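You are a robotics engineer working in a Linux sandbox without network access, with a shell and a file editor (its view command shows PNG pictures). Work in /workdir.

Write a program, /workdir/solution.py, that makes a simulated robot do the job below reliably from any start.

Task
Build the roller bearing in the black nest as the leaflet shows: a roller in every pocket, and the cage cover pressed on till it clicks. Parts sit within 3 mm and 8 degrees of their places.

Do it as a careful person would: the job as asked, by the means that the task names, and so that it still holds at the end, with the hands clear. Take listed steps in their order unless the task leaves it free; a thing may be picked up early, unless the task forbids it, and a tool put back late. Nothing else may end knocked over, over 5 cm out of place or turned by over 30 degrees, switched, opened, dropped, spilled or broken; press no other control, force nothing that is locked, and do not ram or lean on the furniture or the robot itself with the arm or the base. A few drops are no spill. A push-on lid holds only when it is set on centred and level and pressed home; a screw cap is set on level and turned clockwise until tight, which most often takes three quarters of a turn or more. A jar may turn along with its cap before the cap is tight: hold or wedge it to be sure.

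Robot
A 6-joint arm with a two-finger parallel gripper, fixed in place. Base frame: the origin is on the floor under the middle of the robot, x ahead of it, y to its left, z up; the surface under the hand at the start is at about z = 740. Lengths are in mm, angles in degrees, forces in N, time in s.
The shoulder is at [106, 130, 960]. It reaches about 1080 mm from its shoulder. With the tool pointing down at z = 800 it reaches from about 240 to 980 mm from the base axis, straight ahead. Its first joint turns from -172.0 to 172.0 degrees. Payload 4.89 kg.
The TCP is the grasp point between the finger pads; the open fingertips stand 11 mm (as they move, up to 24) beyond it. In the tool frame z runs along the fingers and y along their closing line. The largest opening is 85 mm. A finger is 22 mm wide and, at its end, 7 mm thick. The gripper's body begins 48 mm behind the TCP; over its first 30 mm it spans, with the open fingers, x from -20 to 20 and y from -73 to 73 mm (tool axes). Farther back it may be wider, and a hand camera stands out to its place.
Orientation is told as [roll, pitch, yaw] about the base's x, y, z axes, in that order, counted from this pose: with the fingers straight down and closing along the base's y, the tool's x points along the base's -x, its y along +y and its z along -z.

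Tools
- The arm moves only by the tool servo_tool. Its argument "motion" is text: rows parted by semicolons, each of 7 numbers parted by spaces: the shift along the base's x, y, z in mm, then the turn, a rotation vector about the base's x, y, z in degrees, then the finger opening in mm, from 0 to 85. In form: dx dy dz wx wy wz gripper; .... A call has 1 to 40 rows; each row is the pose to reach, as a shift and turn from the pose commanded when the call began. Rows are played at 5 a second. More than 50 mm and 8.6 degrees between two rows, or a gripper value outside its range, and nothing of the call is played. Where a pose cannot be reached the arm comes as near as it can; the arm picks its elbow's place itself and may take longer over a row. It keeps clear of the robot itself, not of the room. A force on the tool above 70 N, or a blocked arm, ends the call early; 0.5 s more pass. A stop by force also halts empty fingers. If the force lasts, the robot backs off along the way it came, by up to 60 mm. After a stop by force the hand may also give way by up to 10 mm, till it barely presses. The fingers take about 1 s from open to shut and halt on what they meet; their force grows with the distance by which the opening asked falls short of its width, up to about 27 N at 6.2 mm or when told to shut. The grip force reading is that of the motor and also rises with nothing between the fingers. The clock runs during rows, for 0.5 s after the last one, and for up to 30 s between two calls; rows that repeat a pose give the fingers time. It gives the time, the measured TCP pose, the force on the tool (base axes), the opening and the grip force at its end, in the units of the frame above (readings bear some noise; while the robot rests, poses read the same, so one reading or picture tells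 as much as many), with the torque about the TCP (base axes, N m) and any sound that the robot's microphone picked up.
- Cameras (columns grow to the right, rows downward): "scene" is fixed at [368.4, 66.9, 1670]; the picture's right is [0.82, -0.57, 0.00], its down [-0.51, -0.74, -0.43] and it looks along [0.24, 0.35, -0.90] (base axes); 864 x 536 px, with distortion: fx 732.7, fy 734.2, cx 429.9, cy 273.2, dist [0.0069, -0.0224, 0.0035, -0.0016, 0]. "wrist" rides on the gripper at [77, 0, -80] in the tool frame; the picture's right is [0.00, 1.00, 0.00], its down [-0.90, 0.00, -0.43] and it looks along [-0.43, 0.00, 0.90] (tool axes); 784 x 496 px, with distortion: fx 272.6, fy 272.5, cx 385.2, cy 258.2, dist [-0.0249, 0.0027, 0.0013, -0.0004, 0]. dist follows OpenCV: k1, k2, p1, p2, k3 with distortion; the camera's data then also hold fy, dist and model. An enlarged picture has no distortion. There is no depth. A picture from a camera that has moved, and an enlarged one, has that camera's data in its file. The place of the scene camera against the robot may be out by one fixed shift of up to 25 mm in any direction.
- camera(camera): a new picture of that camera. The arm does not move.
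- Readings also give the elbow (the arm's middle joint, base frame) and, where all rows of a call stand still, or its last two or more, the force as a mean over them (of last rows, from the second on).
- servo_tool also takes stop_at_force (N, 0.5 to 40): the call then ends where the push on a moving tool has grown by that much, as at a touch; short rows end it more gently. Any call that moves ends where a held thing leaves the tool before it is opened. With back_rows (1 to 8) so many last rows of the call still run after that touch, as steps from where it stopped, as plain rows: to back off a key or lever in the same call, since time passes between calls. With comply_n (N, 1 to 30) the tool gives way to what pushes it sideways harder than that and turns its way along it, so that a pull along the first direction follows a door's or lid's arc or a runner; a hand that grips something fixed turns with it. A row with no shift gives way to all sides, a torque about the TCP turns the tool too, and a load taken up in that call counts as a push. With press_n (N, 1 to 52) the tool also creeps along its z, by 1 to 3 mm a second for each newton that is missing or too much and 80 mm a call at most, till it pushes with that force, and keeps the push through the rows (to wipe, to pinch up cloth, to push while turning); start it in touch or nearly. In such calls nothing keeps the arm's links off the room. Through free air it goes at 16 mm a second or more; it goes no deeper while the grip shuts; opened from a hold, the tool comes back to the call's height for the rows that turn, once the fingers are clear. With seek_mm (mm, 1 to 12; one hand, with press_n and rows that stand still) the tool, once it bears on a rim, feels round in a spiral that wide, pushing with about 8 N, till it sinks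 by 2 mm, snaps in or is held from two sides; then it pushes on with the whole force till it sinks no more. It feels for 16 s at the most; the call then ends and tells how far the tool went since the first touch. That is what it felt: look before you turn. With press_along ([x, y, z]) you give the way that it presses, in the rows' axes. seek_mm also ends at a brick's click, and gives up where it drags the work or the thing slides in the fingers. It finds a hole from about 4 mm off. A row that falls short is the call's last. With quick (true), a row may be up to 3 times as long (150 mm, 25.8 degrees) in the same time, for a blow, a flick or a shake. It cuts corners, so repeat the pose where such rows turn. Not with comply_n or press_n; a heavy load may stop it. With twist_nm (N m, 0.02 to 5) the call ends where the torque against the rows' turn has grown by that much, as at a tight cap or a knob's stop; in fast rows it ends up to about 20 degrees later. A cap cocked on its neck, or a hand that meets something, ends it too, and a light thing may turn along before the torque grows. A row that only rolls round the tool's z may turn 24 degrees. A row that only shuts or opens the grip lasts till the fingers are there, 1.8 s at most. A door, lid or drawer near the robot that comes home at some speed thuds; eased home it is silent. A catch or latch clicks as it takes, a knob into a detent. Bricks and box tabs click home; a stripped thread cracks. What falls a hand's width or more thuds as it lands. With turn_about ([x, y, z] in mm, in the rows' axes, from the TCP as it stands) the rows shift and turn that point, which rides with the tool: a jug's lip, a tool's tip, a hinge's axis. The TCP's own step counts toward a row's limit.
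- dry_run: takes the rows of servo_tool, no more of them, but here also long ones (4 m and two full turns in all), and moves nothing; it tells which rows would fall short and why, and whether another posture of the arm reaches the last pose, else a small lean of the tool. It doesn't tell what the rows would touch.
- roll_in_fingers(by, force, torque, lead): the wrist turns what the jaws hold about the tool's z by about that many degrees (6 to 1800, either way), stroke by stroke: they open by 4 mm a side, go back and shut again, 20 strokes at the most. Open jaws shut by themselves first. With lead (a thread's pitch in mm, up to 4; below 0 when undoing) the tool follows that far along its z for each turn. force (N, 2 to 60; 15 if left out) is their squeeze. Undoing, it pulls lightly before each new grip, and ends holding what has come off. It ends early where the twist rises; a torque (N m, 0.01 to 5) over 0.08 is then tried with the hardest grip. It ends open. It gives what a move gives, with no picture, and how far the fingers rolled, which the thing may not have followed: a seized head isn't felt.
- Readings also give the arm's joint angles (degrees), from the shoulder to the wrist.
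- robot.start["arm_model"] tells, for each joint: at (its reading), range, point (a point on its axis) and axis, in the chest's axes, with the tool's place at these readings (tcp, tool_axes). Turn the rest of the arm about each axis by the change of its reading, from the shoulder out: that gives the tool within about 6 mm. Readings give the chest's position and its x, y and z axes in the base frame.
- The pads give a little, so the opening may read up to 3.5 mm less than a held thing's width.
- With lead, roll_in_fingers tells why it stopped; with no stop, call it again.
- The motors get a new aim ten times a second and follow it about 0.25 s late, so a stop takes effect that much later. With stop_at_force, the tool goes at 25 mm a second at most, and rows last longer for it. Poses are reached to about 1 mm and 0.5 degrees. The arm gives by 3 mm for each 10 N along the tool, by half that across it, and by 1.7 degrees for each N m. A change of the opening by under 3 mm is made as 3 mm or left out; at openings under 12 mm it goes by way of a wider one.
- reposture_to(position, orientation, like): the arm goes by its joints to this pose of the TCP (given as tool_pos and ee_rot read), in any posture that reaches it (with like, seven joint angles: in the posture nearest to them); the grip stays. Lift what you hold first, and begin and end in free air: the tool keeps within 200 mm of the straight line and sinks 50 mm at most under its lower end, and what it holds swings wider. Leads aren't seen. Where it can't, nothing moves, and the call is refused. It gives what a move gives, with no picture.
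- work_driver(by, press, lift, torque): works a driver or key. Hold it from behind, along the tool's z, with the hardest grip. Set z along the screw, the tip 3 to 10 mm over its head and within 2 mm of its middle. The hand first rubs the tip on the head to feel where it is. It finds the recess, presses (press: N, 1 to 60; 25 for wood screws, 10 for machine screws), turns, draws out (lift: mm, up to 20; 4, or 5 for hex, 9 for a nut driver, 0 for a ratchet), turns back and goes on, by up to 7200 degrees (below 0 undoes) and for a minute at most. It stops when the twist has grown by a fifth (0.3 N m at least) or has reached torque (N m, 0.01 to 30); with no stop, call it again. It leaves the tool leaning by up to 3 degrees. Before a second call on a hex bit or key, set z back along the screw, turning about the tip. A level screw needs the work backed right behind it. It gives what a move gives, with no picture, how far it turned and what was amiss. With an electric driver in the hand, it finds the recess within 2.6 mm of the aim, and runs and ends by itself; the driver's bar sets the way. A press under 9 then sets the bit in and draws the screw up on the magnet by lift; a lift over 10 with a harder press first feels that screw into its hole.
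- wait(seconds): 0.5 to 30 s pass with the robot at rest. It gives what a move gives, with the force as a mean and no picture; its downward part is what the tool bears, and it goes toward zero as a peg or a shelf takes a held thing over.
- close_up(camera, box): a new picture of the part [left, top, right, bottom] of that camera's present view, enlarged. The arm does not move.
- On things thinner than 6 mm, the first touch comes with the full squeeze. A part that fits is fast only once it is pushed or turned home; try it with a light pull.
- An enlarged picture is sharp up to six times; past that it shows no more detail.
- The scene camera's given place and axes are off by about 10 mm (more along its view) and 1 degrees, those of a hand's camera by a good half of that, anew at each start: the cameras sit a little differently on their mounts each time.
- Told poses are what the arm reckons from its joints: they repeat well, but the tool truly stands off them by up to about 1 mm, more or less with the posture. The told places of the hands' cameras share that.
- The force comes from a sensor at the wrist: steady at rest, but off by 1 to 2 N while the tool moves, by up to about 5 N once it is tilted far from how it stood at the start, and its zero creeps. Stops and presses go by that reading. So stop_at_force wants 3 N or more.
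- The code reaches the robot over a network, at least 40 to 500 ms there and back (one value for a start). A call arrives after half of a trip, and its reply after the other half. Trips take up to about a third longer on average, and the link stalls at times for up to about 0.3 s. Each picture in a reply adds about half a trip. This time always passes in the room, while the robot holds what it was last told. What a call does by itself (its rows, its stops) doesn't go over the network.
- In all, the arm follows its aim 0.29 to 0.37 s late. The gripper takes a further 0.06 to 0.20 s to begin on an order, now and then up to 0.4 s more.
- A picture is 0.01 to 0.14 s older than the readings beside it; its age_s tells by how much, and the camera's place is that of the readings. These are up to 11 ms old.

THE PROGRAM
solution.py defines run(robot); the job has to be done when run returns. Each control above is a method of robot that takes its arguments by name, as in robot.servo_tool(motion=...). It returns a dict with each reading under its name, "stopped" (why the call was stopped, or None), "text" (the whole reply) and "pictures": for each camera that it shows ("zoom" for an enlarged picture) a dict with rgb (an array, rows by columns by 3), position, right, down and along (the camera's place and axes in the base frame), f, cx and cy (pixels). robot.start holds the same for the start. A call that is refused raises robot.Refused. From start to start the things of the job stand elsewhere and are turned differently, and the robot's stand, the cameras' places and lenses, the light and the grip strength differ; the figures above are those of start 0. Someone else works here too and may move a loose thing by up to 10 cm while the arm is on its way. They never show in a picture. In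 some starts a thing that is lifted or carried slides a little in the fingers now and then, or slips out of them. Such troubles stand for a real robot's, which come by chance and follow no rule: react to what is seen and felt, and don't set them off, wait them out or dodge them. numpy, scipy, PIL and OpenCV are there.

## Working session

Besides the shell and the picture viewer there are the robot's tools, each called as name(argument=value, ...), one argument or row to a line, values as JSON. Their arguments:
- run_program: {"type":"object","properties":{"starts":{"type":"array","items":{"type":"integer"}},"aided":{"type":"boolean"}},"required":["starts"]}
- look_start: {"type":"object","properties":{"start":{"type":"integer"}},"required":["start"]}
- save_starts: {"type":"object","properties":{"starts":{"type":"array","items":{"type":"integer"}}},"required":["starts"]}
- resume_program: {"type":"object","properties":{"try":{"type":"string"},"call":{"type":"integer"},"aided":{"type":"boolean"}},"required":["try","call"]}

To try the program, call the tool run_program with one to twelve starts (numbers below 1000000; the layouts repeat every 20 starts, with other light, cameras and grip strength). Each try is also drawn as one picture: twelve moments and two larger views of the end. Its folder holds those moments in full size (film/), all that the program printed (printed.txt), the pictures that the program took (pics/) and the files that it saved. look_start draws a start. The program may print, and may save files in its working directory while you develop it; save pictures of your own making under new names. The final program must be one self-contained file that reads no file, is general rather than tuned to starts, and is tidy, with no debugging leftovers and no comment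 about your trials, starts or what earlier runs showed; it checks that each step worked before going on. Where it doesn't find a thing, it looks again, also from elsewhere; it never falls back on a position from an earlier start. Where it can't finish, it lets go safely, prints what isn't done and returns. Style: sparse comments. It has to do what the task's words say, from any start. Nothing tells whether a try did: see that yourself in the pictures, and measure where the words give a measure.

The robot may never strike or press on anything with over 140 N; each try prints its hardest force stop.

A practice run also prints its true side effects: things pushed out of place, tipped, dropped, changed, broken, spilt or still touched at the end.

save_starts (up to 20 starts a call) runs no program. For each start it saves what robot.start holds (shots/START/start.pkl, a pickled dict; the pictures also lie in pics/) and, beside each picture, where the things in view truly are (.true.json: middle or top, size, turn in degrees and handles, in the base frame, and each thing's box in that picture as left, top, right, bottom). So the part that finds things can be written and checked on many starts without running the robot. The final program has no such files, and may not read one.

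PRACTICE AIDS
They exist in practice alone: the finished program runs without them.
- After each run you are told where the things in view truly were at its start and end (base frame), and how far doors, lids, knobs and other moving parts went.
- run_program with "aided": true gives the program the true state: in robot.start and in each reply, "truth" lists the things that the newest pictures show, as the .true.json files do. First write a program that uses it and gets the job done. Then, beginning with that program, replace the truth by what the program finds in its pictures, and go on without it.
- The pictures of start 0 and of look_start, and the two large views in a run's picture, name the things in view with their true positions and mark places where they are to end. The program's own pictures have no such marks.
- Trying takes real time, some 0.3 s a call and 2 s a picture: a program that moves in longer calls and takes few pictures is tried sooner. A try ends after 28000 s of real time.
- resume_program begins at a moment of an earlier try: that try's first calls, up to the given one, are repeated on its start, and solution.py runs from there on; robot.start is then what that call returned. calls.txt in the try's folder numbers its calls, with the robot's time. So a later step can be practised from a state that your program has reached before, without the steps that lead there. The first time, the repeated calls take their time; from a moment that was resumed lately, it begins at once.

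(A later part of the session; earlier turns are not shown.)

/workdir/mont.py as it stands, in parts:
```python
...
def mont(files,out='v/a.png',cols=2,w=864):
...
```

```bash
cd /workdir && ls && ls src && wc -l src/* && cat src/a_vision.py
```

```text
cal4.npy
exp4.py
geo.py
lib0.py
lib1.py
mont.py
pics
runs
shots
solution.py
src
start0
t1.py
t2.py
t3.py
t4.py
t5.py
v
a_vision.py
c_arm.py
dev_log.py
x_collect.py
  405 src/a_vision.py
  125 src/c_arm.py
   19 src/dev_log.py
   40 src/x_collect.py
  589 total
"""Builds the roller bearing in its nest: outer ring, cage, inner ring, nine rollers, cover.

Lengths are in mm and angles in degrees. A pose is a 4 x 4 matrix. The origin of a part
is the middle of its top face.
"""
from collections import namedtuple
from dataclasses import dataclass

import cv2
import numpy as np
from scipy import ndimage
from scipy.optimize import least_squares
from scipy.spatial.transform import Rotation

TABLE_Z = 740.0
UP = np.array([0.0, 0.0, 1.0])

NEST_HALF, NEST_HEIGHT, RIM_HEIGHT, POST_HEIGHT = 60.0, 20.0, 5.0, 23.0
HOLDER_HALF, HOLDER_HEIGHT, HOLDER_FLOOR = 52.0, 14.0, 7.0
PEDESTAL_RADIUS, PEDESTAL_HEIGHT = 34.0, 17.0
POCKETS, PITCH_RADIUS = 9, 24.8

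FINGER_HALF = 11.0
CAMERA_AT = np.array([77.1, 0.0, -79.8])
CAMERA_AXES = np.array([[0, 1, 0], [-0.9028, 0, -0.4301], [-0.4301, 0, 0.9028]])


class Trouble(Exception):
    """A step that cannot be finished."""


# ---------------------------------------------------------------- geometry

def turn(vector):
    return Rotation.from_rotvec(vector, degrees=True).as_matrix()


def pose(place, axes=None):
    result = np.eye(4)
    result[:3, 3] = place
    if axes is not None:
        result[:3, :3] = axes
    return result


def apply(frame, points):
    return np.asarray(points, float) @ frame[:3, :3].T + frame[:3, 3]


def heading(angle):
    angle = np.radians(angle)
    return np.stack([np.cos(angle), np.sin(angle), np.zeros_like(angle)], -1)


def bearing(vector):
    return float(np.degrees(np.arctan2(vector[1], vector[0])))


def wrap(angle, period=360.0):
    return (angle + period / 2) % period - period / 2


def tilt(frame):
    return float(np.degrees(np.arccos(np.clip(frame[2, 2], -1, 1))))


def apart(a, b):
    return float(np.hypot(a[0] - b[0], a[1] - b[1]))


def at_height(place, z):
    return np.array([place[0], place[1], z], float)


def tool_axes(yaw, lean=0.0):
    """With a lean above 0 the hand leans to the camera's side."""
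    return turn(UP * yaw) @ turn([0, -lean, 0]) @ np.diag([-1.0, 1.0, -1.0])


def tip_reach(gap):
    return float(np.interp(gap, [0, 12, 24, 37, 58, 72, 85], [24, 24.1, 23.8, 23, 19.6, 15.7, 11.1]))


def finger_boxes(gap):
    """The pad, its backing and the links of each finger, as spans along the tool's axes."""
    tip, half = tip_reach(gap), gap / 2
    one = [((-FINGER_HALF, FINGER_HALF), (half, half + 7.5), (tip - 38, tip)),
           ((-8, 8), (half + 7, half + 15), (tip - 38, tip - 3)),
           ((-18, 18), (half, half + 32), (-60, tip - 38)),
           ((-20, 20), (0, 73), (-95, -55))]
    return one + [(x, (-y[1], -y[0]), z) for x, y, z in one]


def box_points(box, spacing=1e3):
    axes = [np.linspace(a, b, int(np.ceil((b - a) / spacing)) + 1) for a, b in box]
    return np.stack(np.meshgrid(*axes), -1).reshape(-1, 3)


# ---------------------------------------------------------------- edge models

# Each row is a point on a convex edge with the normals of the two faces that meet there.
Edges = namedtuple("Edges", "point along face_a face_b")


def join(models):
    return Edges(*(np.vstack(column) for column in zip(*models)))


def circle(radius, z, slope_a, slope_b, count=60):
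    """Slopes give a face's normal: 0 is outward, 90 up, 180 inward."""
    out = heading(np.arange(count) * 360 / count)
    faces = [np.cos(s) * out + np.sin(s) * UP for s in np.radians([slope_a, slope_b])]
    return Edges(radius * out + z * UP, np.cross(UP, out), *faces)


def line(start, end, face_a, face_b, count):
    start, end = np.asarray(start, float), np.asarray(end, float)
    share = (np.arange(count)[:, None] + 0.5) / count
    along = (end - start) / np.linalg.norm(end - start)
    return Edges(start + share * (end - start), *(np.tile(v, (count, 1)) for v in (along, face_a, face_b)))


def repeated(model, count):
    return join(Edges(*(column @ turn(UP * 360 * k / count).T for column in model)) for k in range(count))


def ring_edges(outside, bore, chamfer):
    return join([circle(outside - chamfer, 0, 90, 45), circle(outside, -chamfer, 45, 0),
                 circle(bore + chamfer, 0, 90, 135), circle(bore, -chamfer, 135, 180)])


def prong_edges():
    edges = [line((28.8, -3, 0), (28.8, 3, 0), UP, (1, 0, 0), 5)]
    for s in (-1, 1):
        side = heading(110.0 * s)
        edges.append(line((21.7, 0.35 * s, 0), (28.8, 3 * s, 0), UP, 0.9 * side + 0.45 * UP, 6))
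    return repeated(join(edges), POCKETS)


PLATE_EDGES = repeated(line((59.9, -55, -0.6), (59.9, 55, -0.6), (1, 0, 0.05), (1, 0, 0.05), 30), 4)
POST_EDGES = join([circle(12.05, POST_HEIGHT, 90, 33), circle(14.75, POST_HEIGHT - 4.1, 33, 0)])
NEST_EDGES = join([PLATE_EDGES._replace(face_a=-PLATE_EDGES.face_a, face_b=-PLATE_EDGES.face_b), POST_EDGES,
                   circle(38, RIM_HEIGHT, 150, 150), circle(36.45, 0, 180, 180)])

# depth: how far the fingertips reach down the part; seat: its top above the nest's floor.
Part = namedtuple("Part", "name radius height depth seat edges")
OUTER = Part("outer ring", 36.0, 27.0, 17.0, 27.0, ring_edges(36.0, 31.0, 0.95))
CAGE = Part("cage", 28.8, 24.0, 10.0, 24.0, join([prong_edges(), circle(19.4, -21.4, 90, 180, 40)]))
INNER = Part("inner ring", 18.6, 27.0, 12.0, 27.0, ring_edges(18.6, 15.0, 0.85))
ROLLER = Part("roller", 6.0, 20.0, 10.0, 23.0, join([circle(5.1, 0, 90, 45, 48), circle(6.0, -0.9, 45, 0, 48)]))
COVER = Part("cover", 29.0, 6.0, 6.0, 30.0, join([circle(28.4, 0, 90, 45), circle(29.0, -0.6, 45, 0),
                                                  circle(19.9, 0, 90, 135), circle(19.3, -0.6, 135, 180)]))


# ---------------------------------------------------------------- pictures

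class View:
    """A picture with its camera; mount is the camera's shift and turn from its told place."""

    def __init__(self, picture, mount=np.zeros(6), gap=None):
        self.rgb = np.asarray(picture["rgb"], np.float32)
        self.focal = np.array([picture["f"], picture.get("fy", picture["f"])])
        self.middle = np.array([picture["cx"], picture["cy"]])
        self.dist = picture.get("dist")
        u, _, vt = np.linalg.svd(np.array([picture[k] for k in ("right", "down", "along")], float))
        self.told = pose(picture["position"], (u @ vt).T)
        self.tool = self.told @ np.linalg.inv(pose(CAMERA_AT, CAMERA_AXES.T))
        self.gap = gap
        self.remount(mount)

    def remount(self, mount):
        self.camera = self.told @ pose(mount[:3], turn(mount[3:]))
        self.eye = self.camera[:3, 3]
        self.cache = {}

    def project(self, points):
        local = (points - self.eye) @ self.camera[:3, :3]
        depth = np.maximum(local[..., 2], 1e-3)
        x, y = np.clip(local[..., 0] / depth, -2, 2), np.clip(local[..., 1] / depth, -2, 2)
        if self.dist is not None:
            k1, k2, p1, p2, k3 = self.dist
            r = x * x + y * y
            gain = 1 + r * (k1 + r * (k2 + r * k3))
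            x, y = x * gain + 2 * p1 * x * y + p2 * (r + 2 * x * x), y * gain + p1 * (r + 2 * y * y) + 2 * p2 * x * y
        return np.stack([x, y], -1) * self.focal + self.middle

    def sample(self, image, points):
        return read(image, self.project(points))

    def pixels_per_mm(self, place):
        return self.focal[0] / np.linalg.norm(place - self.eye)

    def cached(self, key, make):
        if key not in self.cache:
            self.cache[key] = make()
        return self.cache[key]

    @property
    def clear(self):
        """1 where the fingers do not cover the picture."""
        def make():
            mask = np.ones(self.rgb.shape[:2], np.float32)
            for box in finger_boxes(self.gap) if self.gap is not None else []:
                grown = [(a - 1.5, b + 1.5) for a, b in box]
                corners = self.project(apply(self.tool, box_points(grown)))
                cv2.fillConvexPoly(mask, cv2.convexHull(corners.astype(np.int32)), 0)
            return mask
        return self.cached("clear", make)

    @property
    def tints(self):
        """Per pixel: log of blue over red, log of red over green, log of brightness."""
        def make():
            red, green, blue = cv2.split(np.log(cv2.GaussianBlur(self.rgb, (0, 0), 0.7) + 8))
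            return cv2.merge([blue - red, red - green, green])
        return self.cached("tints", make)

    def slopes(self, blur):
        """The colour structure tensor, scaled so that a step reads the same at every blur."""
        def make():
            image = cv2.GaussianBlur(np.sqrt(self.rgb + 8), (0, 0), blur)
            dx, dy = (cv2.Sobel(image, cv2.CV_32F, *order, scale=blur * 0.3) for order in ((1, 0), (0, 1)))
            return cv2.merge([(dx * dx).mean(2), (dx * dy).mean(2), (dy * dy).mean(2)])
        return self.cached(("slopes", blur), make)


def read(image, pixels):
    return cv2.remap(image, pixels.astype(np.float32), None, cv2.INTER_LINEAR, borderMode=cv2.BORDER_CONSTANT)


class Grid:
    """A level square of sample points; arrays on it are indexed by x, then y."""

    def __init__(self, centre, half, step):
        self.step = step
        count = int(half / step)
        self.corner = np.asarray(centre[:2], float) - count * step
        ticks = np.arange(2 * count + 1) * step
        self.xy = np.stack(np.meshgrid(ticks, ticks, indexing="ij"), -1) + self.corner

    def level(self, z):
        return np.dstack([self.xy, np.full(self.xy.shape[:2], z)])

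    def lookup(self, array, points):
        cells = (np.asarray(points)[..., :2] - self.corner) / self.step
        return ndimage.map_coordinates(array, np.moveaxis(cells, -1, 0), order=1, mode="nearest")

    def band_mean(self, array, inner, outer):
        reach = int(outer / self.step) + 1
        radius = np.hypot(*np.mgrid[-reach:reach + 1, -reach:reach + 1]) * self.step
        kernel = np.clip(np.minimum(outer - radius, radius - inner if inner else 1e3) / self.step + 0.5, 0, 1)
        return cv2.filter2D(array.astype(np.float32), -1, kernel / kernel.sum(), borderType=cv2.BORDER_CONSTANT)

    def peaks(self, score, least, spacing, most=30):
        found = []
        tops = np.argwhere((score >= least) & (score == ndimage.maximum_filter(score, 3)))
        for i, j in sorted(tops, key=lambda cell: -score[tuple(cell)])[:20 * most]:
            if all(apart(self.xy[i, j], other) > spacing for other, _ in found):
                found.append((self.xy[i, j], float(score[i, j])))
        return found[:most]


def visible(view, edges, frame):
    points = apply(frame, edges.point)
    sight = (view.eye - points) @ frame[:3, :3]
    sight /= np.linalg.norm(sight, axis=1)[:, None]
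    facing = np.maximum((sight * edges.face_a).sum(1), (sight * edges.face_b).sum(1)) > 0.08
    keep = facing & (view.sample(view.clear, points[None])[0] > 0.5)
    return Edges(*(column[keep] for column in edges))


def edge_scores(view, edges, axes, places, blur):
    """How well the picture's edges follow the model, from 0 to 1, for each trial pose."""
    points = edges.point @ axes.transpose(0, 2, 1) + places[:, None]
    pixels = view.project(points)
    along = view.project(points + 0.1 * edges.along @ axes.transpose(0, 2, 1)) - pixels
    tx, ty = np.moveaxis(along / (np.linalg.norm(along, axis=-1, keepdims=True) + 1e-9), -1, 0)
    xx, xy, yy = np.moveaxis(read(view.slopes(blur), pixels), -1, 0)
    across = np.sqrt(np.maximum(xx * ty * ty - 2 * xy * tx * ty + yy * tx * tx, 0))
    lengthwise = np.sqrt(np.maximum(xx * tx * tx + 2 * xy * tx * ty + yy * ty * ty, 0))
    strength = np.maximum(across - 2 * lengthwise, 0)
    return (strength / (strength + 0.7)).mean(1)


def fit(view, edges, guess, shifts=(), turns=(), trials=1500):
    """The pose that best explains the edges, and its score.

    It is sought within plus or minus each of the shifts (vectors) and turns (rotation vectors).
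    """
    edges = visible(view, edges, guess)
    if len(edges.point) < 15:
        return guess, 0.0
    shifts, turns = np.reshape(shifts, (-1, 3)), np.reshape(turns, (-1, 3))
    size = len(shifts) + len(turns)
    rng = np.random.default_rng(0)

    def frames(numbers):
        axes = turn(numbers[:, len(shifts):] @ turns) @ guess[:3, :3]
        return axes, guess[:3, 3] + numbers[:, :len(shifts)] @ shifts

    scale = view.pixels_per_mm(guess[:3, 3])
    numbers = rng.uniform(-1, 1, (trials, size))
    for k, blur_mm in enumerate((0.45, 0.45, 0.3, 0.3, 0.3, 0.2, 0.2, 0.2, 0.2, 0.2)):
        blur = max(1.0, round(2 * blur_mm * scale) / 2)
        scores = edge_scores(view, edges, *frames(numbers), blur)
        order = np.argsort(-scores)
        best, score = numbers[order[0]], scores[order[0]]
        elite = numbers[order[:max(10, 40 - 5 * k)]]
        parents = elite[rng.integers(len(elite), size=(3, trials // 5))]
        jitter = rng.normal(0, 0.12 * 0.65 ** k, parents[0].shape)
        numbers = np.vstack([elite, np.clip(parents[0] + 0.4 * (parents[1] - parents[2]) + jitter, -1.2, 1.2)])
    axes, places = frames(best[None])
    return pose(places[0], axes[0]), float(score)


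def sight_shifts(view, place, sideways, height):
    """Level shifts, and one along the line of sight that changes the height by that much."""
    sight = place - view.eye
    return [[sideways, 0, 0], [0, sideways, 0], sight * height / sight[2]]


def match_edges(view, edges, frame, reach):
    """Model points, the nearest strong edge in the picture for each, and its normal there."""
    edges = visible(view, edges, frame)
    points = apply(frame, edges.point)
    pixels = view.project(points)
    along = view.project(points + 0.1 * edges.along @ frame[:3, :3].T) - pixels
    normal = along[:, ::-1] * [1, -1] / np.linalg.norm(along, axis=1)[:, None]
    steps = np.linspace(-1, 1, 41) * reach * view.pixels_per_mm(frame[:3, 3])
    profile = read(cv2.GaussianBlur(view.rgb, (0, 0), 1), pixels[:, None] + steps[:, None] * normal[:, None])
    slope = ndimage.gaussian_filter1d(np.linalg.norm(np.gradient(profile, axis=1), axis=2), 2, axis=1)
    peak = slope.argmax(1)
    keep = (peak > 1) & (peak < len(steps) - 2)
    return edges.point[keep], (pixels + steps[peak, None] * normal)[keep], normal[keep]


# ---------------------------------------------------------------- the nest

def table_tint(view):
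    blue, red, _ = np.moveaxis(view.tints[::3, ::3], -1, 0)
    bluish = (blue > 0.2) & (red < -0.05)
    return float(np.median(blue[bluish])) if bluish.any() else 0.5


def nest_maps(view, grid, z):
    """Where a level plane looks like the table, and where like the black nest."""
    points = grid.level(z)
    seen = view.sample(view.clear, points) > 0.9
    blue, red, light = np.moveaxis(view.sample(view.tints, points), -1, 0)
    table = seen & (blue > 0.5 * table_tint(view)) & (red < -0.03)
    table_light = np.median(light[table]) if table.any() else 0.0
    return table, seen & ~table & (np.abs(red) < 0.25) & (light < table_light - 0.1)


def nest_candidates(view, z):
    grid = Grid((0, 0), 1200, 4.0)
    table, black = nest_maps(view, grid, z)
    score = grid.band_mean(black, 25, 55) * grid.band_mean(table, 92, 112) * (1 - grid.band_mean(black, 92, 112))
    return [at_height(place, z) for place, _ in grid.peaks(score, 0.3, 80, 3)]


def fit_nest(view, near):
    """The nest's pose (the middle of its floor) from a picture of it, and the fit's score."""
    grid = Grid(near, 150, 1.5)
    table, black = nest_maps(view, grid, near[2])
    contrast = black.astype(np.float32) - table
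    ticks = np.arange(-70, 71) * grid.step
    x, y = np.meshgrid(ticks, ticks, indexing="ij")
    best = (-np.inf, near, 0.0)
    for yaw in np.arange(0, 90, 3.0):
        c, s, _ = heading(yaw)
        inset = NEST_HALF - np.maximum(np.abs(c * x + s * y), np.abs(c * y - s * x))
        score = cv2.filter2D(contrast, -1, np.sign(inset) * (np.abs(inset) < 12), borderType=cv2.BORDER_CONSTANT)
        cell = np.unravel_index(score.argmax(), score.shape)
        if score[cell] > best[0]:
            best = (score[cell], at_height(grid.xy[cell], near[2]), yaw)
    frame, score = pose(best[1], turn(UP * best[2])), 0.0
    for sideways, height, yaw, lean in ((5, 14, 3, 0), (1.5, 3, 1, 1.5)):
        frame, score = fit(view, NEST_EDGES, frame, sight_shifts(view, frame[:3, 3], sideways, height),
                           np.diag([lean, lean, yaw]), 3000)
    return frame, score


def solve_mount(views, frames, floor):
    """The camera's mount and the nest's pose that agree with all views, and the error left."""
    yaws = [bearing(frame[:3, 0]) for frame in frames]
    frames = [frame @ pose((0, 0, 0), turn(UP * 90 * round((yaws[0] - yaw) / 90))) for frame, yaw in zip(frames, yaws)]
    matches = [match_edges(view, NEST_EDGES, frame, 0.8) for view, frame in zip(views, frames)]

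    def nest(x):
        return pose((x[6], x[7], floor), turn(UP * x[8]))

    scales = [view.pixels_per_mm(frame[:3, 3]) for view, frame in zip(views, frames)]

    def errors(x):
        rows = [x[:6] * [0.02, 0.02, 0.02, 0.2, 0.2, 0.2]]
        for view, scale, (points, pixels, normals) in zip(views, scales, matches):
            view.remount(x[:6])
            rows.append(((view.project(apply(nest(x), points)) - pixels) * normals).sum(1) / scale)
        return np.concatenate(rows)

    x = np.r_[np.zeros(6), np.mean([frame[:2, 3] for frame in frames], 0), yaws[0]]
    for loss in ("linear", "cauchy"):
        x = least_squares(errors, x, loss=loss, f_scale=0.2).x
    return x[:6], nest(x), float(np.median(np.abs(errors(x))))
```

```bash
cd /workdir && cat src/c_arm.py src/dev_log.py src/x_collect.py && cat mont.py
```

```text
# ---------------------------------------------------------------- the arm

class Slipped(Exception):
    """The held part has left the fingers."""


class Arm:
    """Moves the tool to absolute poses, each given as a place, a yaw and a lean."""

    def __init__(self, robot):
        self.robot = robot
        self.reading = robot.start
        self.mount = np.zeros(6)
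        self.lens = View(robot.start["pictures"]["wrist"])
        self.aim = self.lens.tool.copy()
        self.yaw, self.lean, self.opening = float(robot.start["ee_rot"][2]), 0.0, 85.0
        self.held = None
        model = robot.start["arm_model"]
        joints = np.array(model["point"], float)
        self.shoulder = joints[0] + robot.start["chest position"]
        across = np.array(model["axis"][1], float)
        self.offset = (joints[6] - joints[0]) @ across
        self.span = sum(np.linalg.norm(np.cross(joints[k + 1] - joints[k], across)) for k in (2, 3))
        self.wrist_link = np.linalg.norm(np.cross(joints[6] - joints[5], UP))
        self.hand_length = joints[5][2] - model["tcp"][2]

    @property
    def place(self):
        return self.aim[:3, 3].copy()

    @property
    def gap(self):
        return self.reading["finger_gap"]

    def facing(self, place):
        """The first joint's angle for a place: the yaw at which the last joint reads zero."""
        to = np.asarray(place)[:2] - self.shoulder[:2]
        return bearing(to) - np.degrees(np.arcsin(min(1.0, self.offset / np.linalg.norm(to))))

    def wrist(self, tool):
        """The two wrist joints' places, and how much farther the arm could stretch."""
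        outer = tool[:3, 3] - self.hand_length * tool[:3, 2]
        across = heading(self.facing(outer) + 90)
        link = np.cross(tool[:3, 2], across)
        inner = outer - self.wrist_link * link / np.linalg.norm(link)
        stretch = np.linalg.norm(inner - self.offset * across - self.shoulder)
        return outer, inner, min(self.span - stretch, stretch - 170)

    def reaches(self, place, yaw, lean=0.0, spare=15.0):
        return self.wrist(pose(place, tool_axes(yaw, lean)))[2] >= spare and abs(yaw - self.facing(place)) <= 150

    def move(self, place=None, yaw=None, lean=None, opening=None, step=45.0, rest=0, touch=None):
        """Goes straight to the pose. Returns True if the force rose by touch (N) on the way."""
        start = np.r_[self.place, self.yaw, self.lean]
        goal = np.r_[self.place if place is None else place,
                     self.yaw if yaw is None else yaw, self.lean if lean is None else lean]
        if opening is not None:
            self.opening = float(np.clip(opening, 0, 85))
        change = goal - start
        count = int(np.ceil(max(np.linalg.norm(change[:3]) / step, np.linalg.norm(change[3:]) / 7.0, 1)))
        speeds = np.ones(count) if count < 3 or touch else np.r_[0.3, 0.7, np.ones(count - 1), 0.7, 0.3]
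        shares = np.r_[np.cumsum(speeds) / speeds.sum(), np.ones(rest)]
        for first in range(0, len(shares), 40):
            if self.play(start + shares[first:first + 40, None] * change, touch):
                return True
        return False

    def play(self, states, touch):
        frames = [pose(state[:3], tool_axes(*state[3:])) for state in states]
        rows = []
        for frame in frames:
            spin = Rotation.from_matrix(frame[:3, :3] @ self.aim[:3, :3].T).as_rotvec(degrees=True)
            rows.append(" ".join(f"{v:.3f}" for v in (*(frame[:3, 3] - self.place), *spin, self.opening)))
        extra = {"stop_at_force": touch} if touch else {}
        self.reading = self.robot.servo_tool(motion="; ".join(rows), **extra)
        stopped = self.reading["stopped"]
        if stopped or apart(self.reading["tool_pos"], states[-1]) > 6:
            self.adopt_reading(states)
        else:
            self.aim, (self.yaw, self.lean) = frames[-1], states[-1][3:]
        if self.held and (self.gap < self.held - 3.5 or (stopped and "left the tool" in stopped)):
            self.held = None
            raise Slipped()
        if stopped and "left the tool" in stopped:
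            return self.play(self.rest_of(states), touch)
        if stopped and not touch or apart(self.place, states[-1]) > 6 and not stopped:
            raise Trouble(f"the arm did not get through ({stopped or 'out of reach'})")
        return bool(stopped)

    def adopt_reading(self, states):
        axes = Rotation.from_euler("xyz", self.reading["ee_rot"], degrees=True).as_matrix() @ tool_axes(0)
        self.aim = pose(self.reading["tool_pos"], axes)
        turned = [np.trace(tool_axes(*state[3:]).T @ axes) for state in states]
        near = states[int(np.argmax(turned))][3]
        self.yaw = near + wrap(bearing(axes[:3, 1]) - 90 - near)
        self.lean = float(np.degrees(np.arcsin(-axes[2, 0])))

    def rest_of(self, states):
        here = np.r_[self.place, self.yaw, self.lean]
        return states[int(np.argmin(np.linalg.norm(states - here, axis=1))):]

    def look(self, place=None, radius=None):
        """A wrist picture; with a place, enlarged to show that much around it."""
        if place is None:
            picture = self.robot.camera(camera="wrist")["pictures"]["wrist"]
        else:
            self.lens.told = self.aim @ pose(CAMERA_AT, CAMERA_AXES.T)
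            self.lens.remount(self.mount)
            rim = radius * heading(np.arange(0.0, 360, 30))
            pixels = self.lens.project(np.vstack([place + rim, place + rim - UP * min(radius, 20)]))
            size = np.array(self.lens.rgb.shape[1::-1])
            middle = (pixels.min(0) + pixels.max(0)) / 2
            half = np.clip((pixels.max(0) - pixels.min(0)) / 2, size / 12, size / 2)
            middle = np.clip(middle, half, size - half)
            box = [int(v) for v in np.r_[middle - half, middle + half]]
            picture = self.robot.close_up(camera="wrist", box=box)["pictures"]["zoom"]
        view = View(picture, self.mount, self.gap)
        # The camera's told place is the finer reading of where the tool stands.
        miss = view.tool[:3, 3] - self.place
        self.aim[:3, 3] += miss * (0.35 if np.linalg.norm(miss) < 1.5 else 0.8)
        slant = Rotation.from_matrix(view.tool[:3, :3] @ self.aim[:3, :3].T).as_rotvec(degrees=True)
        self.aim[:3, :3] = turn(0.35 * slant) @ self.aim[:3, :3]
        return view


import pickle as _pickle
_LOG = []
class _Spy:
    def __init__(s, robot): s._r = robot; s.start = robot.start; s.Refused = robot.Refused; s.n = 0; s.last = robot.start; s.truth = robot.start.get('truth')
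    def __getattr__(s, name):
        f = getattr(s._r, name)
        def call(**kw):
            r = f(**kw); s.n += 1
            if r.get('truth'): s.truth = r['truth']
            if 'tool_pos' in r: s.last = r
            if r.get('stopped') or r.get('heard'): print('   [%d] %s %s %s heard=%s' % (s.n, str(r.get('stopped'))[:60], r.get('tool_pos'), r.get('contact_force'), r.get('heard')))
            for cam, p in r.get('pictures', {}).items():
                _LOG.append(dict(n=s.n, cam=cam, pic={k: v for k, v in p.items() if k != 'rgb'}, gap=s.last['finger_gap'], tool_pos=s.last['tool_pos'], ee_rot=s.last['ee_rot'], truth=r.get('truth'), tag=_TAG[0]))
            return r
        return call
_TAG = ['']
def _dump(**extra): _pickle.dump(dict(log=_LOG, **extra), open('log.pkl', 'wb'))

def run(robot):
    robot = _Spy(robot); arm = Arm(robot); T = robot.start['truth']
    near = nest_candidates(View(robot.start['pictures']['scene']), 760)[0]
    face = arm.facing(near)
    arm.move(at_height(arm.place, max(arm.place[2], 980)))
    arm.move(at_height(near, 960), face)
    _TAG[0] = 'high'; v = arm.look()
    near = min(nest_candidates(v, 760), key=lambda c: apart(c, near))
    f, s = fit_nest(arm.look(near, 95), near); near = f[:3, 3]; print('first', near, s)
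    views, frames = [], []
    _TAG[0] = 'cal'
    for side, spin in ((45, 0), (-45, 0), (0, 110), (0, 0), (0, -110)):
        arm.move(at_height(near + side * heading(face + 90), 845), face + spin)
        v = arm.look(near, 72); f, s = fit_nest(v, near); views.append(v); frames.append(f); print(f[:3, 3].round(1), round(s, 2))
    mount, nest, err = solve_mount(views, frames, 760); arm.mount = mount
    print('mount', mount.round(2), nest[:3, 3].round(2), bearing(nest[:3, 0]), err)
    N = nest[:3, 3]
    arm.move(at_height(N, 825), face, opening=0, rest=3)
    arm.move(at_height(N, 795), step=1, touch=4)
    _TAG[0] = 'touch'; v = arm.look(N, 40); print('post top', v.tool[2, 3] - 24, arm.reading['tool_pos'][2] - 24)
    arm.move(at_height(N, 940), opening=85)
    ty = bearing(nest[:3, 0]); ty = ty + 90 * round((bearing(N) - ty) / 90)
    print('table yaw', ty)
    print('rel', [(t['name'][:9], ((np.array(t['centre']) - N) @ turn(UP * ty))[:2].round().tolist()) for t in T])
    _TAG[0] = 'survey'
    for fx, fy in ((-90, 0), (-90, 270), (40, 270), (40, 0), (40, -230), (-90, -230)):
        p = at_height(N + fx * heading(ty) + fy * heading(ty + 90), 940)
        while not arm.reaches(p, ty): p[:2] -= 10 * (p[:2] - arm.shoulder[:2]) / apart(p, arm.shoulder)
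        arm.move(p, ty); arm.look()
    rollers = sorted([t for t in T if 'roller' in t['name'] and 'steel' in t['name']], key=lambda t: -t['foot_top_z'][1] - t['tilt'])
    for t in [t for t in T if t['name'] in ('outer ring', 'inner ring', 'brass cage', 'brass cage cover')] + rollers[:3]:
        c = np.array(t['centre']); yaw = bearing(c - arm.shoulder)
        for lean in range(0, 40, 4):
            p = at_height(c, 765) - 75 * tool_axes(yaw, lean)[:, 2]
            if arm.reaches(p, yaw, lean): break
        print(t['name'], 'lean', lean)
        arm.move(p, yaw, lean); _TAG[0] = 'near ' + t['name']
        arm.look(at_height(c, 760), 75); _TAG[0] = 'close ' + t['name']; arm.look(at_height(c, t['foot_top_z'][1]), t['size'][0] / 2 + 10)
    _dump(mount=mount, nest=nest, T=T)
import sys,cv2,numpy as np
def mont(files,out='v/a.png',cols=2,w=864):
    ims=[]
    for f in files:
        im=cv2.imread(f) if isinstance(f,str) else f
        h=int(w*0.625)
        s=min(w/im.shape[1],h/im.shape[0])
        im=cv2.resize(im,None,fx=s,fy=s,interpolation=cv2.INTER_AREA)
        c=np.zeros((h,w,3),np.uint8); c[:im.shape[0],:im.shape[1]]=im[:h,:w]
        if isinstance(f,str): cv2.putText(c,'/'.join(f.split('/')[-2:]),(4,14),0,.45,(0,255,255),1)
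        ims.append(c)
    while len(ims)%cols: ims.append(np.zeros_like(ims[0]))
    cv2.imwrite(out,np.vstack([np.hstack(ims[i:i+cols]) for i in range(0,len(ims),cols)]))
if __name__=='__main__':
    mont(sys.argv[4:],sys.argv[1],int(sys.argv[2]),int(sys.argv[3]))
```

```bash
cd /workdir && ls runs runs/007_start1 runs/007_start1/pics && cat > data.py <<'EOF'
import pickle, glob, os, re, numpy as np, cv2
def load(run):
    d = pickle.load(open(run + '/log.pkl', 'rb'))
    files = sorted(f for f in glob.glob(run + '/pics/*.png') if not os.path.basename(f).startswith('000_'))
    files = [f for f in files if re.search(r'\d+_(wrist|zoom|scene)\.png$', f)]
    assert len(files) == len(d['log']), (len(files), len(d['log']))
    for e, f in zip(d['log'], files):
        assert e['cam'] in f
        e['file'] = f
    return d
def pic(e):
    return dict(e['pic'], rgb=cv2.imread(e['file'])[..., ::-1].copy())
RUNS = sorted(glob.glob('runs/007_*') + glob.glob('runs/008_*'))
RUNS = [r for r in RUNS if os.path.isdir(r)]
EOF
python3 -c "
from data import *
for r in RUNS:
    d=load(r); print(r,len(d['log']))
d=load('runs/007_start1')
for e in d['log']: print(e['n'],e['tag'],e['file'],e['tool_pos'],e['ee_rot'])
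for t in d['T']: print(t)
"
```

```text
runs:
002_start4
003_start4
004_start4
005_start4
006_start2
007_start1
007_start25
008_start42
008_start46
008_start48
008_start52
008_start55
008_start57
008_start61
008_start79

runs/007_start1:
calls.txt
film
film.png
log.pkl
pics
printed.txt
solution.py

runs/007_start1/pics:
000_scene.json
000_scene.png
000_wrist.json
000_wrist.png
003_wrist.json
003_wrist.png
005_zoom.json
005_zoom.png
007_zoom.json
007_zoom.png
010_zoom.json
010_zoom.png
013_zoom.json
013_zoom.png
016_zoom.json
016_zoom.png
019_zoom.json
019_zoom.png
024_zoom.json
024_zoom.png
028_wrist.json
028_wrist.png
030_wrist.json
030_wrist.png
033_wrist.json
033_wrist.png
035_wrist.json
035_wrist.png
038_wrist.json
038_wrist.png
040_wrist.json
040_wrist.png
043_zoom.json
043_zoom.png
044_zoom.json
044_zoom.png
046_zoom.json
046_zoom.png
047_zoom.json
047_zoom.png
050_zoom.json
050_zoom.png
051_zoom.json
051_zoom.png
054_zoom.json
054_zoom.png
055_zoom.json
055_zoom.png
058_zoom.json
058_zoom.png
059_zoom.json
059_zoom.png
061_zoom.json
061_zoom.png
062_zoom.json
062_zoom.png
065_zoom.json
065_zoom.png
066_zoom.json
066_zoom.png
runs/007_start1 28
runs/007_start25 28
runs/008_start42 28
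runs/008_start46 28
runs/008_start48 28
runs/008_start52 28
runs/008_start55 28
runs/008_start57 28
runs/008_start61 28
runs/008_start79 28
3 high runs/007_start1/pics/003_wrist.png [556.7, 372.2, 959.9] [0.1, -0.1, 24.4]
4 high runs/007_start1/pics/005_zoom.png [556.7, 372.2, 959.9] [0.1, -0.1, 24.4]
6 cal runs/007_start1/pics/007_zoom.png [568.1, 397.7, 845.1] [0.0, -0.1, 24.4]
8 cal runs/007_start1/pics/010_zoom.png [606.1, 315.8, 845.4] [0.1, -0.2, 24.4]
10 cal runs/007_start1/pics/013_zoom.png [587.3, 356.7, 844.6] [0.2, 0.0, 134.6]
12 cal runs/007_start1/pics/016_zoom.png [587.3, 356.8, 844.7] [-0.3, 0.2, 24.6]
14 cal runs/007_start1/pics/019_zoom.png [587.0, 357.0, 844.8] [-0.1, 0.0, -85.4]
17 touch runs/007_start1/pics/024_zoom.png [587.5, 359.9, 806.9] [0.0, 0.1, 24.3]
20 survey runs/007_start1/pics/028_wrist.png [496.1, 359.3, 940.0] [0.1, -0.1, 0.1]
22 survey runs/007_start1/pics/030_wrist.png [497.3, 629.9, 939.5] [0.0, 0.0, -0.4]
24 survey runs/007_start1/pics/033_wrist.png [627.7, 629.1, 939.8] [0.1, 0.0, -0.4]
26 survey runs/007_start1/pics/035_wrist.png [626.2, 359.1, 940.0] [0.2, -0.1, -0.4]
28 survey runs/007_start1/pics/038_wrist.png [626.1, 128.6, 940.4] [-0.1, 0.4, 0.1]
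30 survey runs/007_start1/pics/040_wrist.png [495.6, 130.1, 940.2] [-0.2, -0.2, -0.4]
32 near outer ring runs/007_start1/pics/043_zoom.png [574.5, 720.1, 839.8] [0.0, 0.2, 54.7]
33 close outer ring runs/007_start1/pics/044_zoom.png [574.5, 720.1, 839.8] [0.0, 0.2, 54.7]
35 near inner ring runs/007_start1/pics/046_zoom.png [651.0, 475.7, 840.5] [0.3, -0.1, 39.0]
36 close inner ring runs/007_start1/pics/047_zoom.png [651.0, 475.7, 840.5] [0.3, -0.1, 39.0]
38 near brass cage runs/007_start1/pics/050_zoom.png [524.3, 558.8, 840.3] [-0.3, 0.0, 50.2]
39 close brass cage runs/007_start1/pics/051_zoom.png [524.3, 558.8, 840.3] [-0.3, 0.0, 50.2]
41 near brass cage cover runs/007_start1/pics/054_zoom.png [662.9, 581.6, 839.8] [0.1, -0.1, 44.2]
42 close brass cage cover runs/007_start1/pics/055_zoom.png [662.9, 581.6, 839.8] [0.1, -0.1, 44.2]
44 near steel roller runs/007_start1/pics/058_zoom.png [522.9, 185.7, 840.5] [-0.1, -0.2, 22.2]
45 close steel roller runs/007_start1/pics/059_zoom.png [522.9, 185.7, 840.5] [-0.1, -0.2, 22.2]
47 near steel roller runs/007_start1/pics/061_zoom.png [552.4, 109.6, 839.3] [0.3, 0.2, 12.3]
48 close steel roller runs/007_start1/pics/062_zoom.png [552.4, 109.6, 839.3] [0.3, 0.2, 12.3]
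50 near steel roller runs/007_start1/pics/065_zoom.png [435.1, 443.4, 840.3] [0.0, -0.4, 49.9]
51 close steel roller runs/007_start1/pics/066_zoom.png [435.1, 443.4, 840.3] [0.0, -0.4, 49.9]
{'name': 'outer ring', 'centre': [574.0, 720.0, 753.0], 'size': [72.0, 72.0, 27.0], 'yaw': -175.0, 'tilt': 0, 'foot_top_z': [740.0, 767.0]}
{'name': 'inner ring', 'centre': [651.0, 476.0, 753.0], 'size': [37.0, 37.0, 27.0], 'yaw': 83.0, 'tilt': 0, 'foot_top_z': [740.0, 767.0]}
{'name': 'brass cage', 'centre': [524.0, 559.0, 752.0], 'size': [58.0, 58.0, 24.0], 'yaw': -68.0, 'tilt': 0, 'foot_top_z': [740.0, 764.0]}
{'name': 'steel roller', 'centre': [435.0, 443.0, 750.0], 'size': [12.0, 12.0, 20.0], 'yaw': 88.0, 'tilt': 0, 'foot_top_z': [740.0, 760.0]}
{'name': 'steel roller', 'centre': [523.0, 186.0, 746.0], 'size': [12.0, 12.0, 20.0], 'yaw': 66.0, 'tilt': 90, 'foot_top_z': [738.0, 754.0]}
{'name': 'steel roller', 'centre': [706.0, 262.0, 750.0], 'size': [12.0, 12.0, 20.0], 'yaw': -60.0, 'tilt': 0, 'foot_top_z': [740.0, 760.0]}
{'name': 'steel roller', 'centre': [552.0, 109.0, 757.0], 'size': [12.0, 12.0, 20.0], 'yaw': 157.0, 'tilt': 0, 'foot_top_z': [747.0, 767.0]}
{'name': 'steel roller', 'centre': [450.0, 341.0, 750.0], 'size': [12.0, 12.0, 20.0], 'yaw': -70.0, 'tilt': 0, 'foot_top_z': [740.0, 760.0]}
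{'name': 'steel roller', 'centre': [727.0, 329.0, 750.0], 'size': [12.0, 12.0, 20.0], 'yaw': -53.0, 'tilt': 0, 'foot_top_z': [740.0, 760.0]}
{'name': 'steel roller', 'centre': [543.0, 447.0, 750.0], 'size': [12.0, 12.0, 20.0], 'yaw': -142.0, 'tilt': 0, 'foot_top_z': [740.0, 760.0]}
{'name': 'steel roller', 'centre': [587.0, 268.0, 750.0], 'size': [12.0, 12.0, 20.0], 'yaw': 55.0, 'tilt': 0, 'foot_top_z': [740.0, 760.0]}
{'name': 'steel roller', 'centre': [674.0, 325.0, 750.0], 'size': [12.0, 12.0, 20.0], 'yaw': 5.0, 'tilt': 0, 'foot_top_z': [740.0, 760.0]}
{'name': 'brass cage cover', 'centre': [662.0, 581.0, 760.0], 'size': [58.0, 58.0, 6.0], 'yaw': -76.0, 'tilt': 0, 'foot_top_z': [757.0, 763.0]}
```

```bash
cd /workdir && python3 mont.py v/a.png 2 784 runs/007_start1/pics/0{28,30,33,35,38,40}_wrist.png
```

```text
(no output)
```

View /workdir/v/a.png

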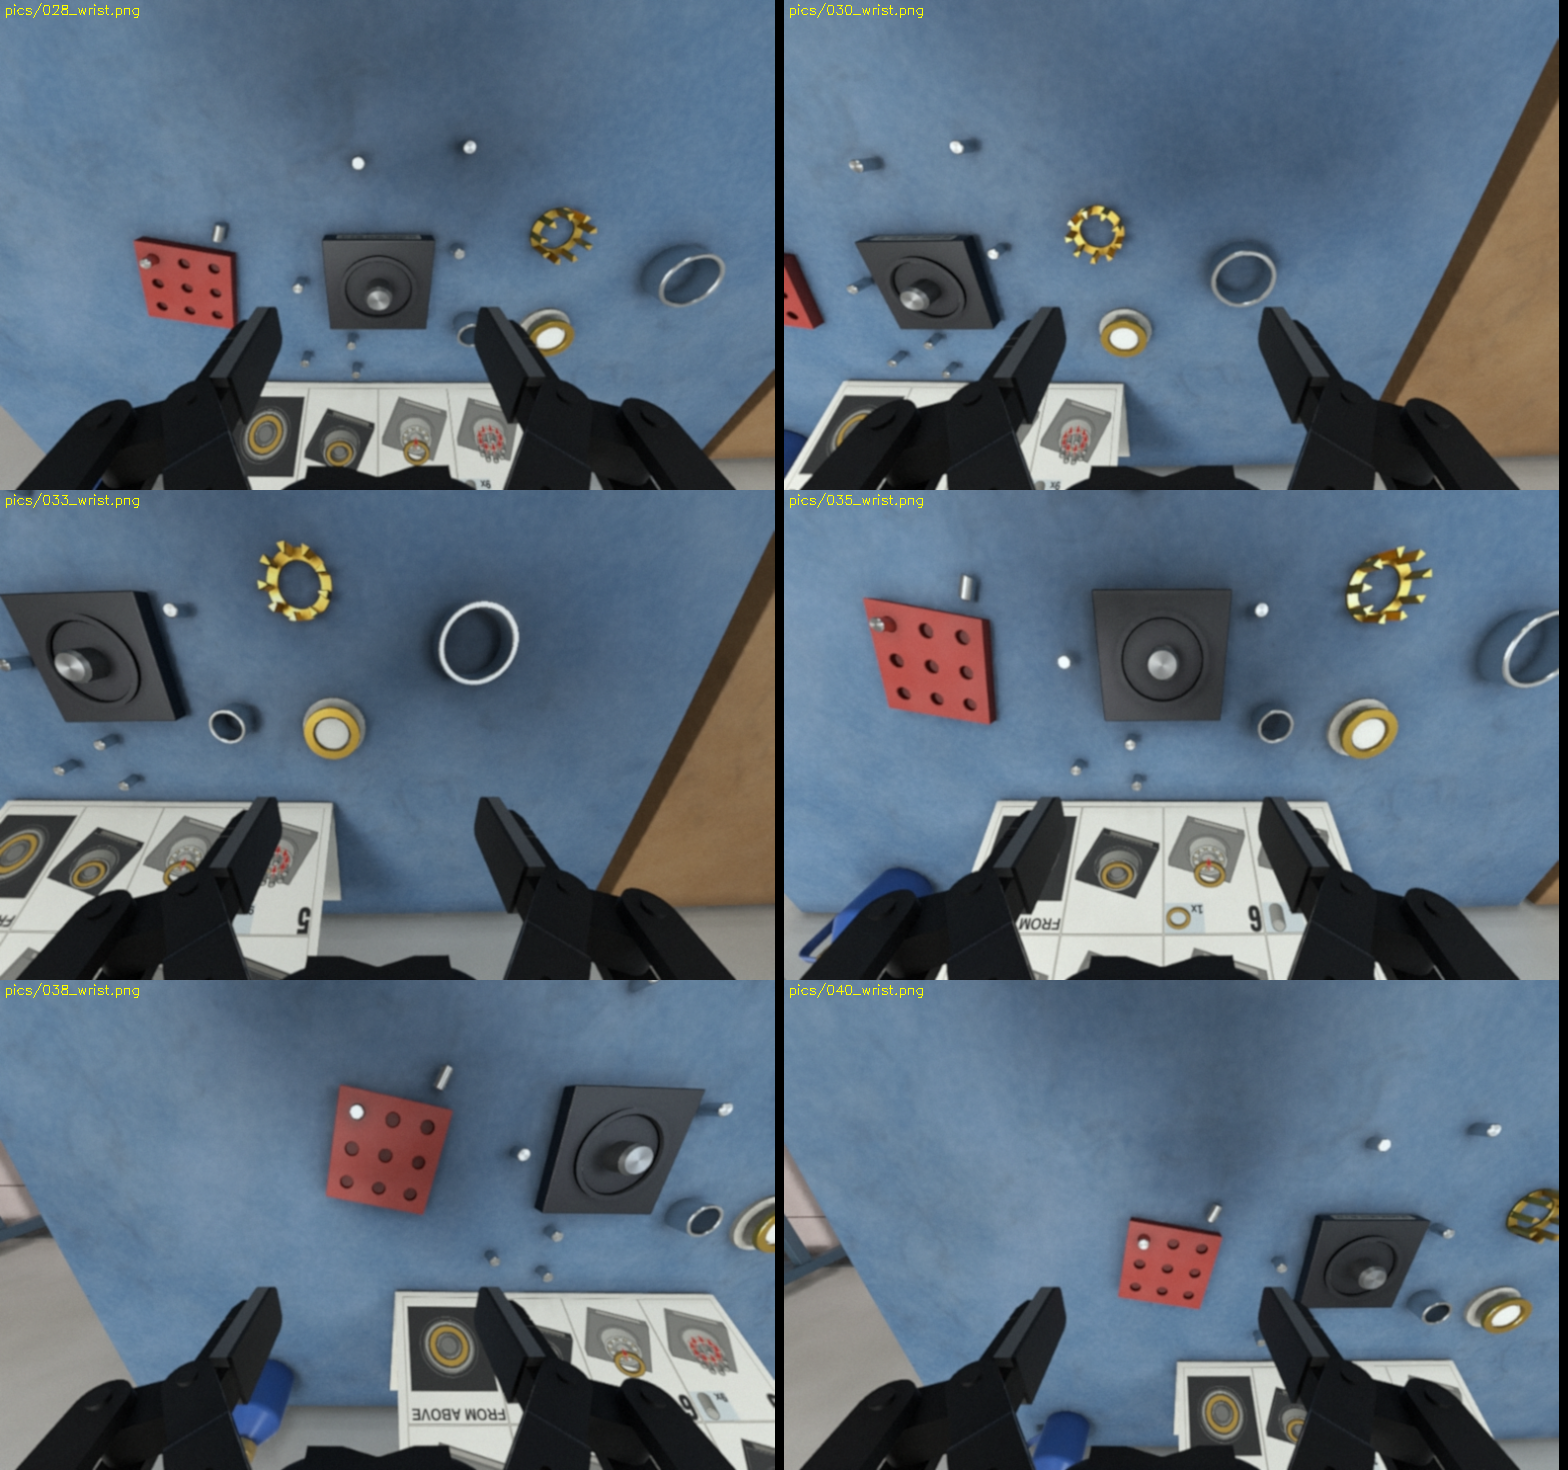

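```bash
cd /workdir && python3 -c "
from data import *
from mont import mont
fs=[]
for r in RUNS[1:]:
    d=load(r); s=[e for e in d['log'] if e['tag']=='survey']; fs.append(s[3]['file'])
mont(fs,'v/a.png',3,600)
fs=[]
for r in [RUNS[0],RUNS[3],RUNS[5],RUNS[7]]:
    d=load(r); s=[e for e in d['log'] if e['tag'].startswith('close')]; fs+= [e['file'] for e in s[:6]]
mont(fs,'v/b.png',6,310)
"
```

```text
(no output)
```

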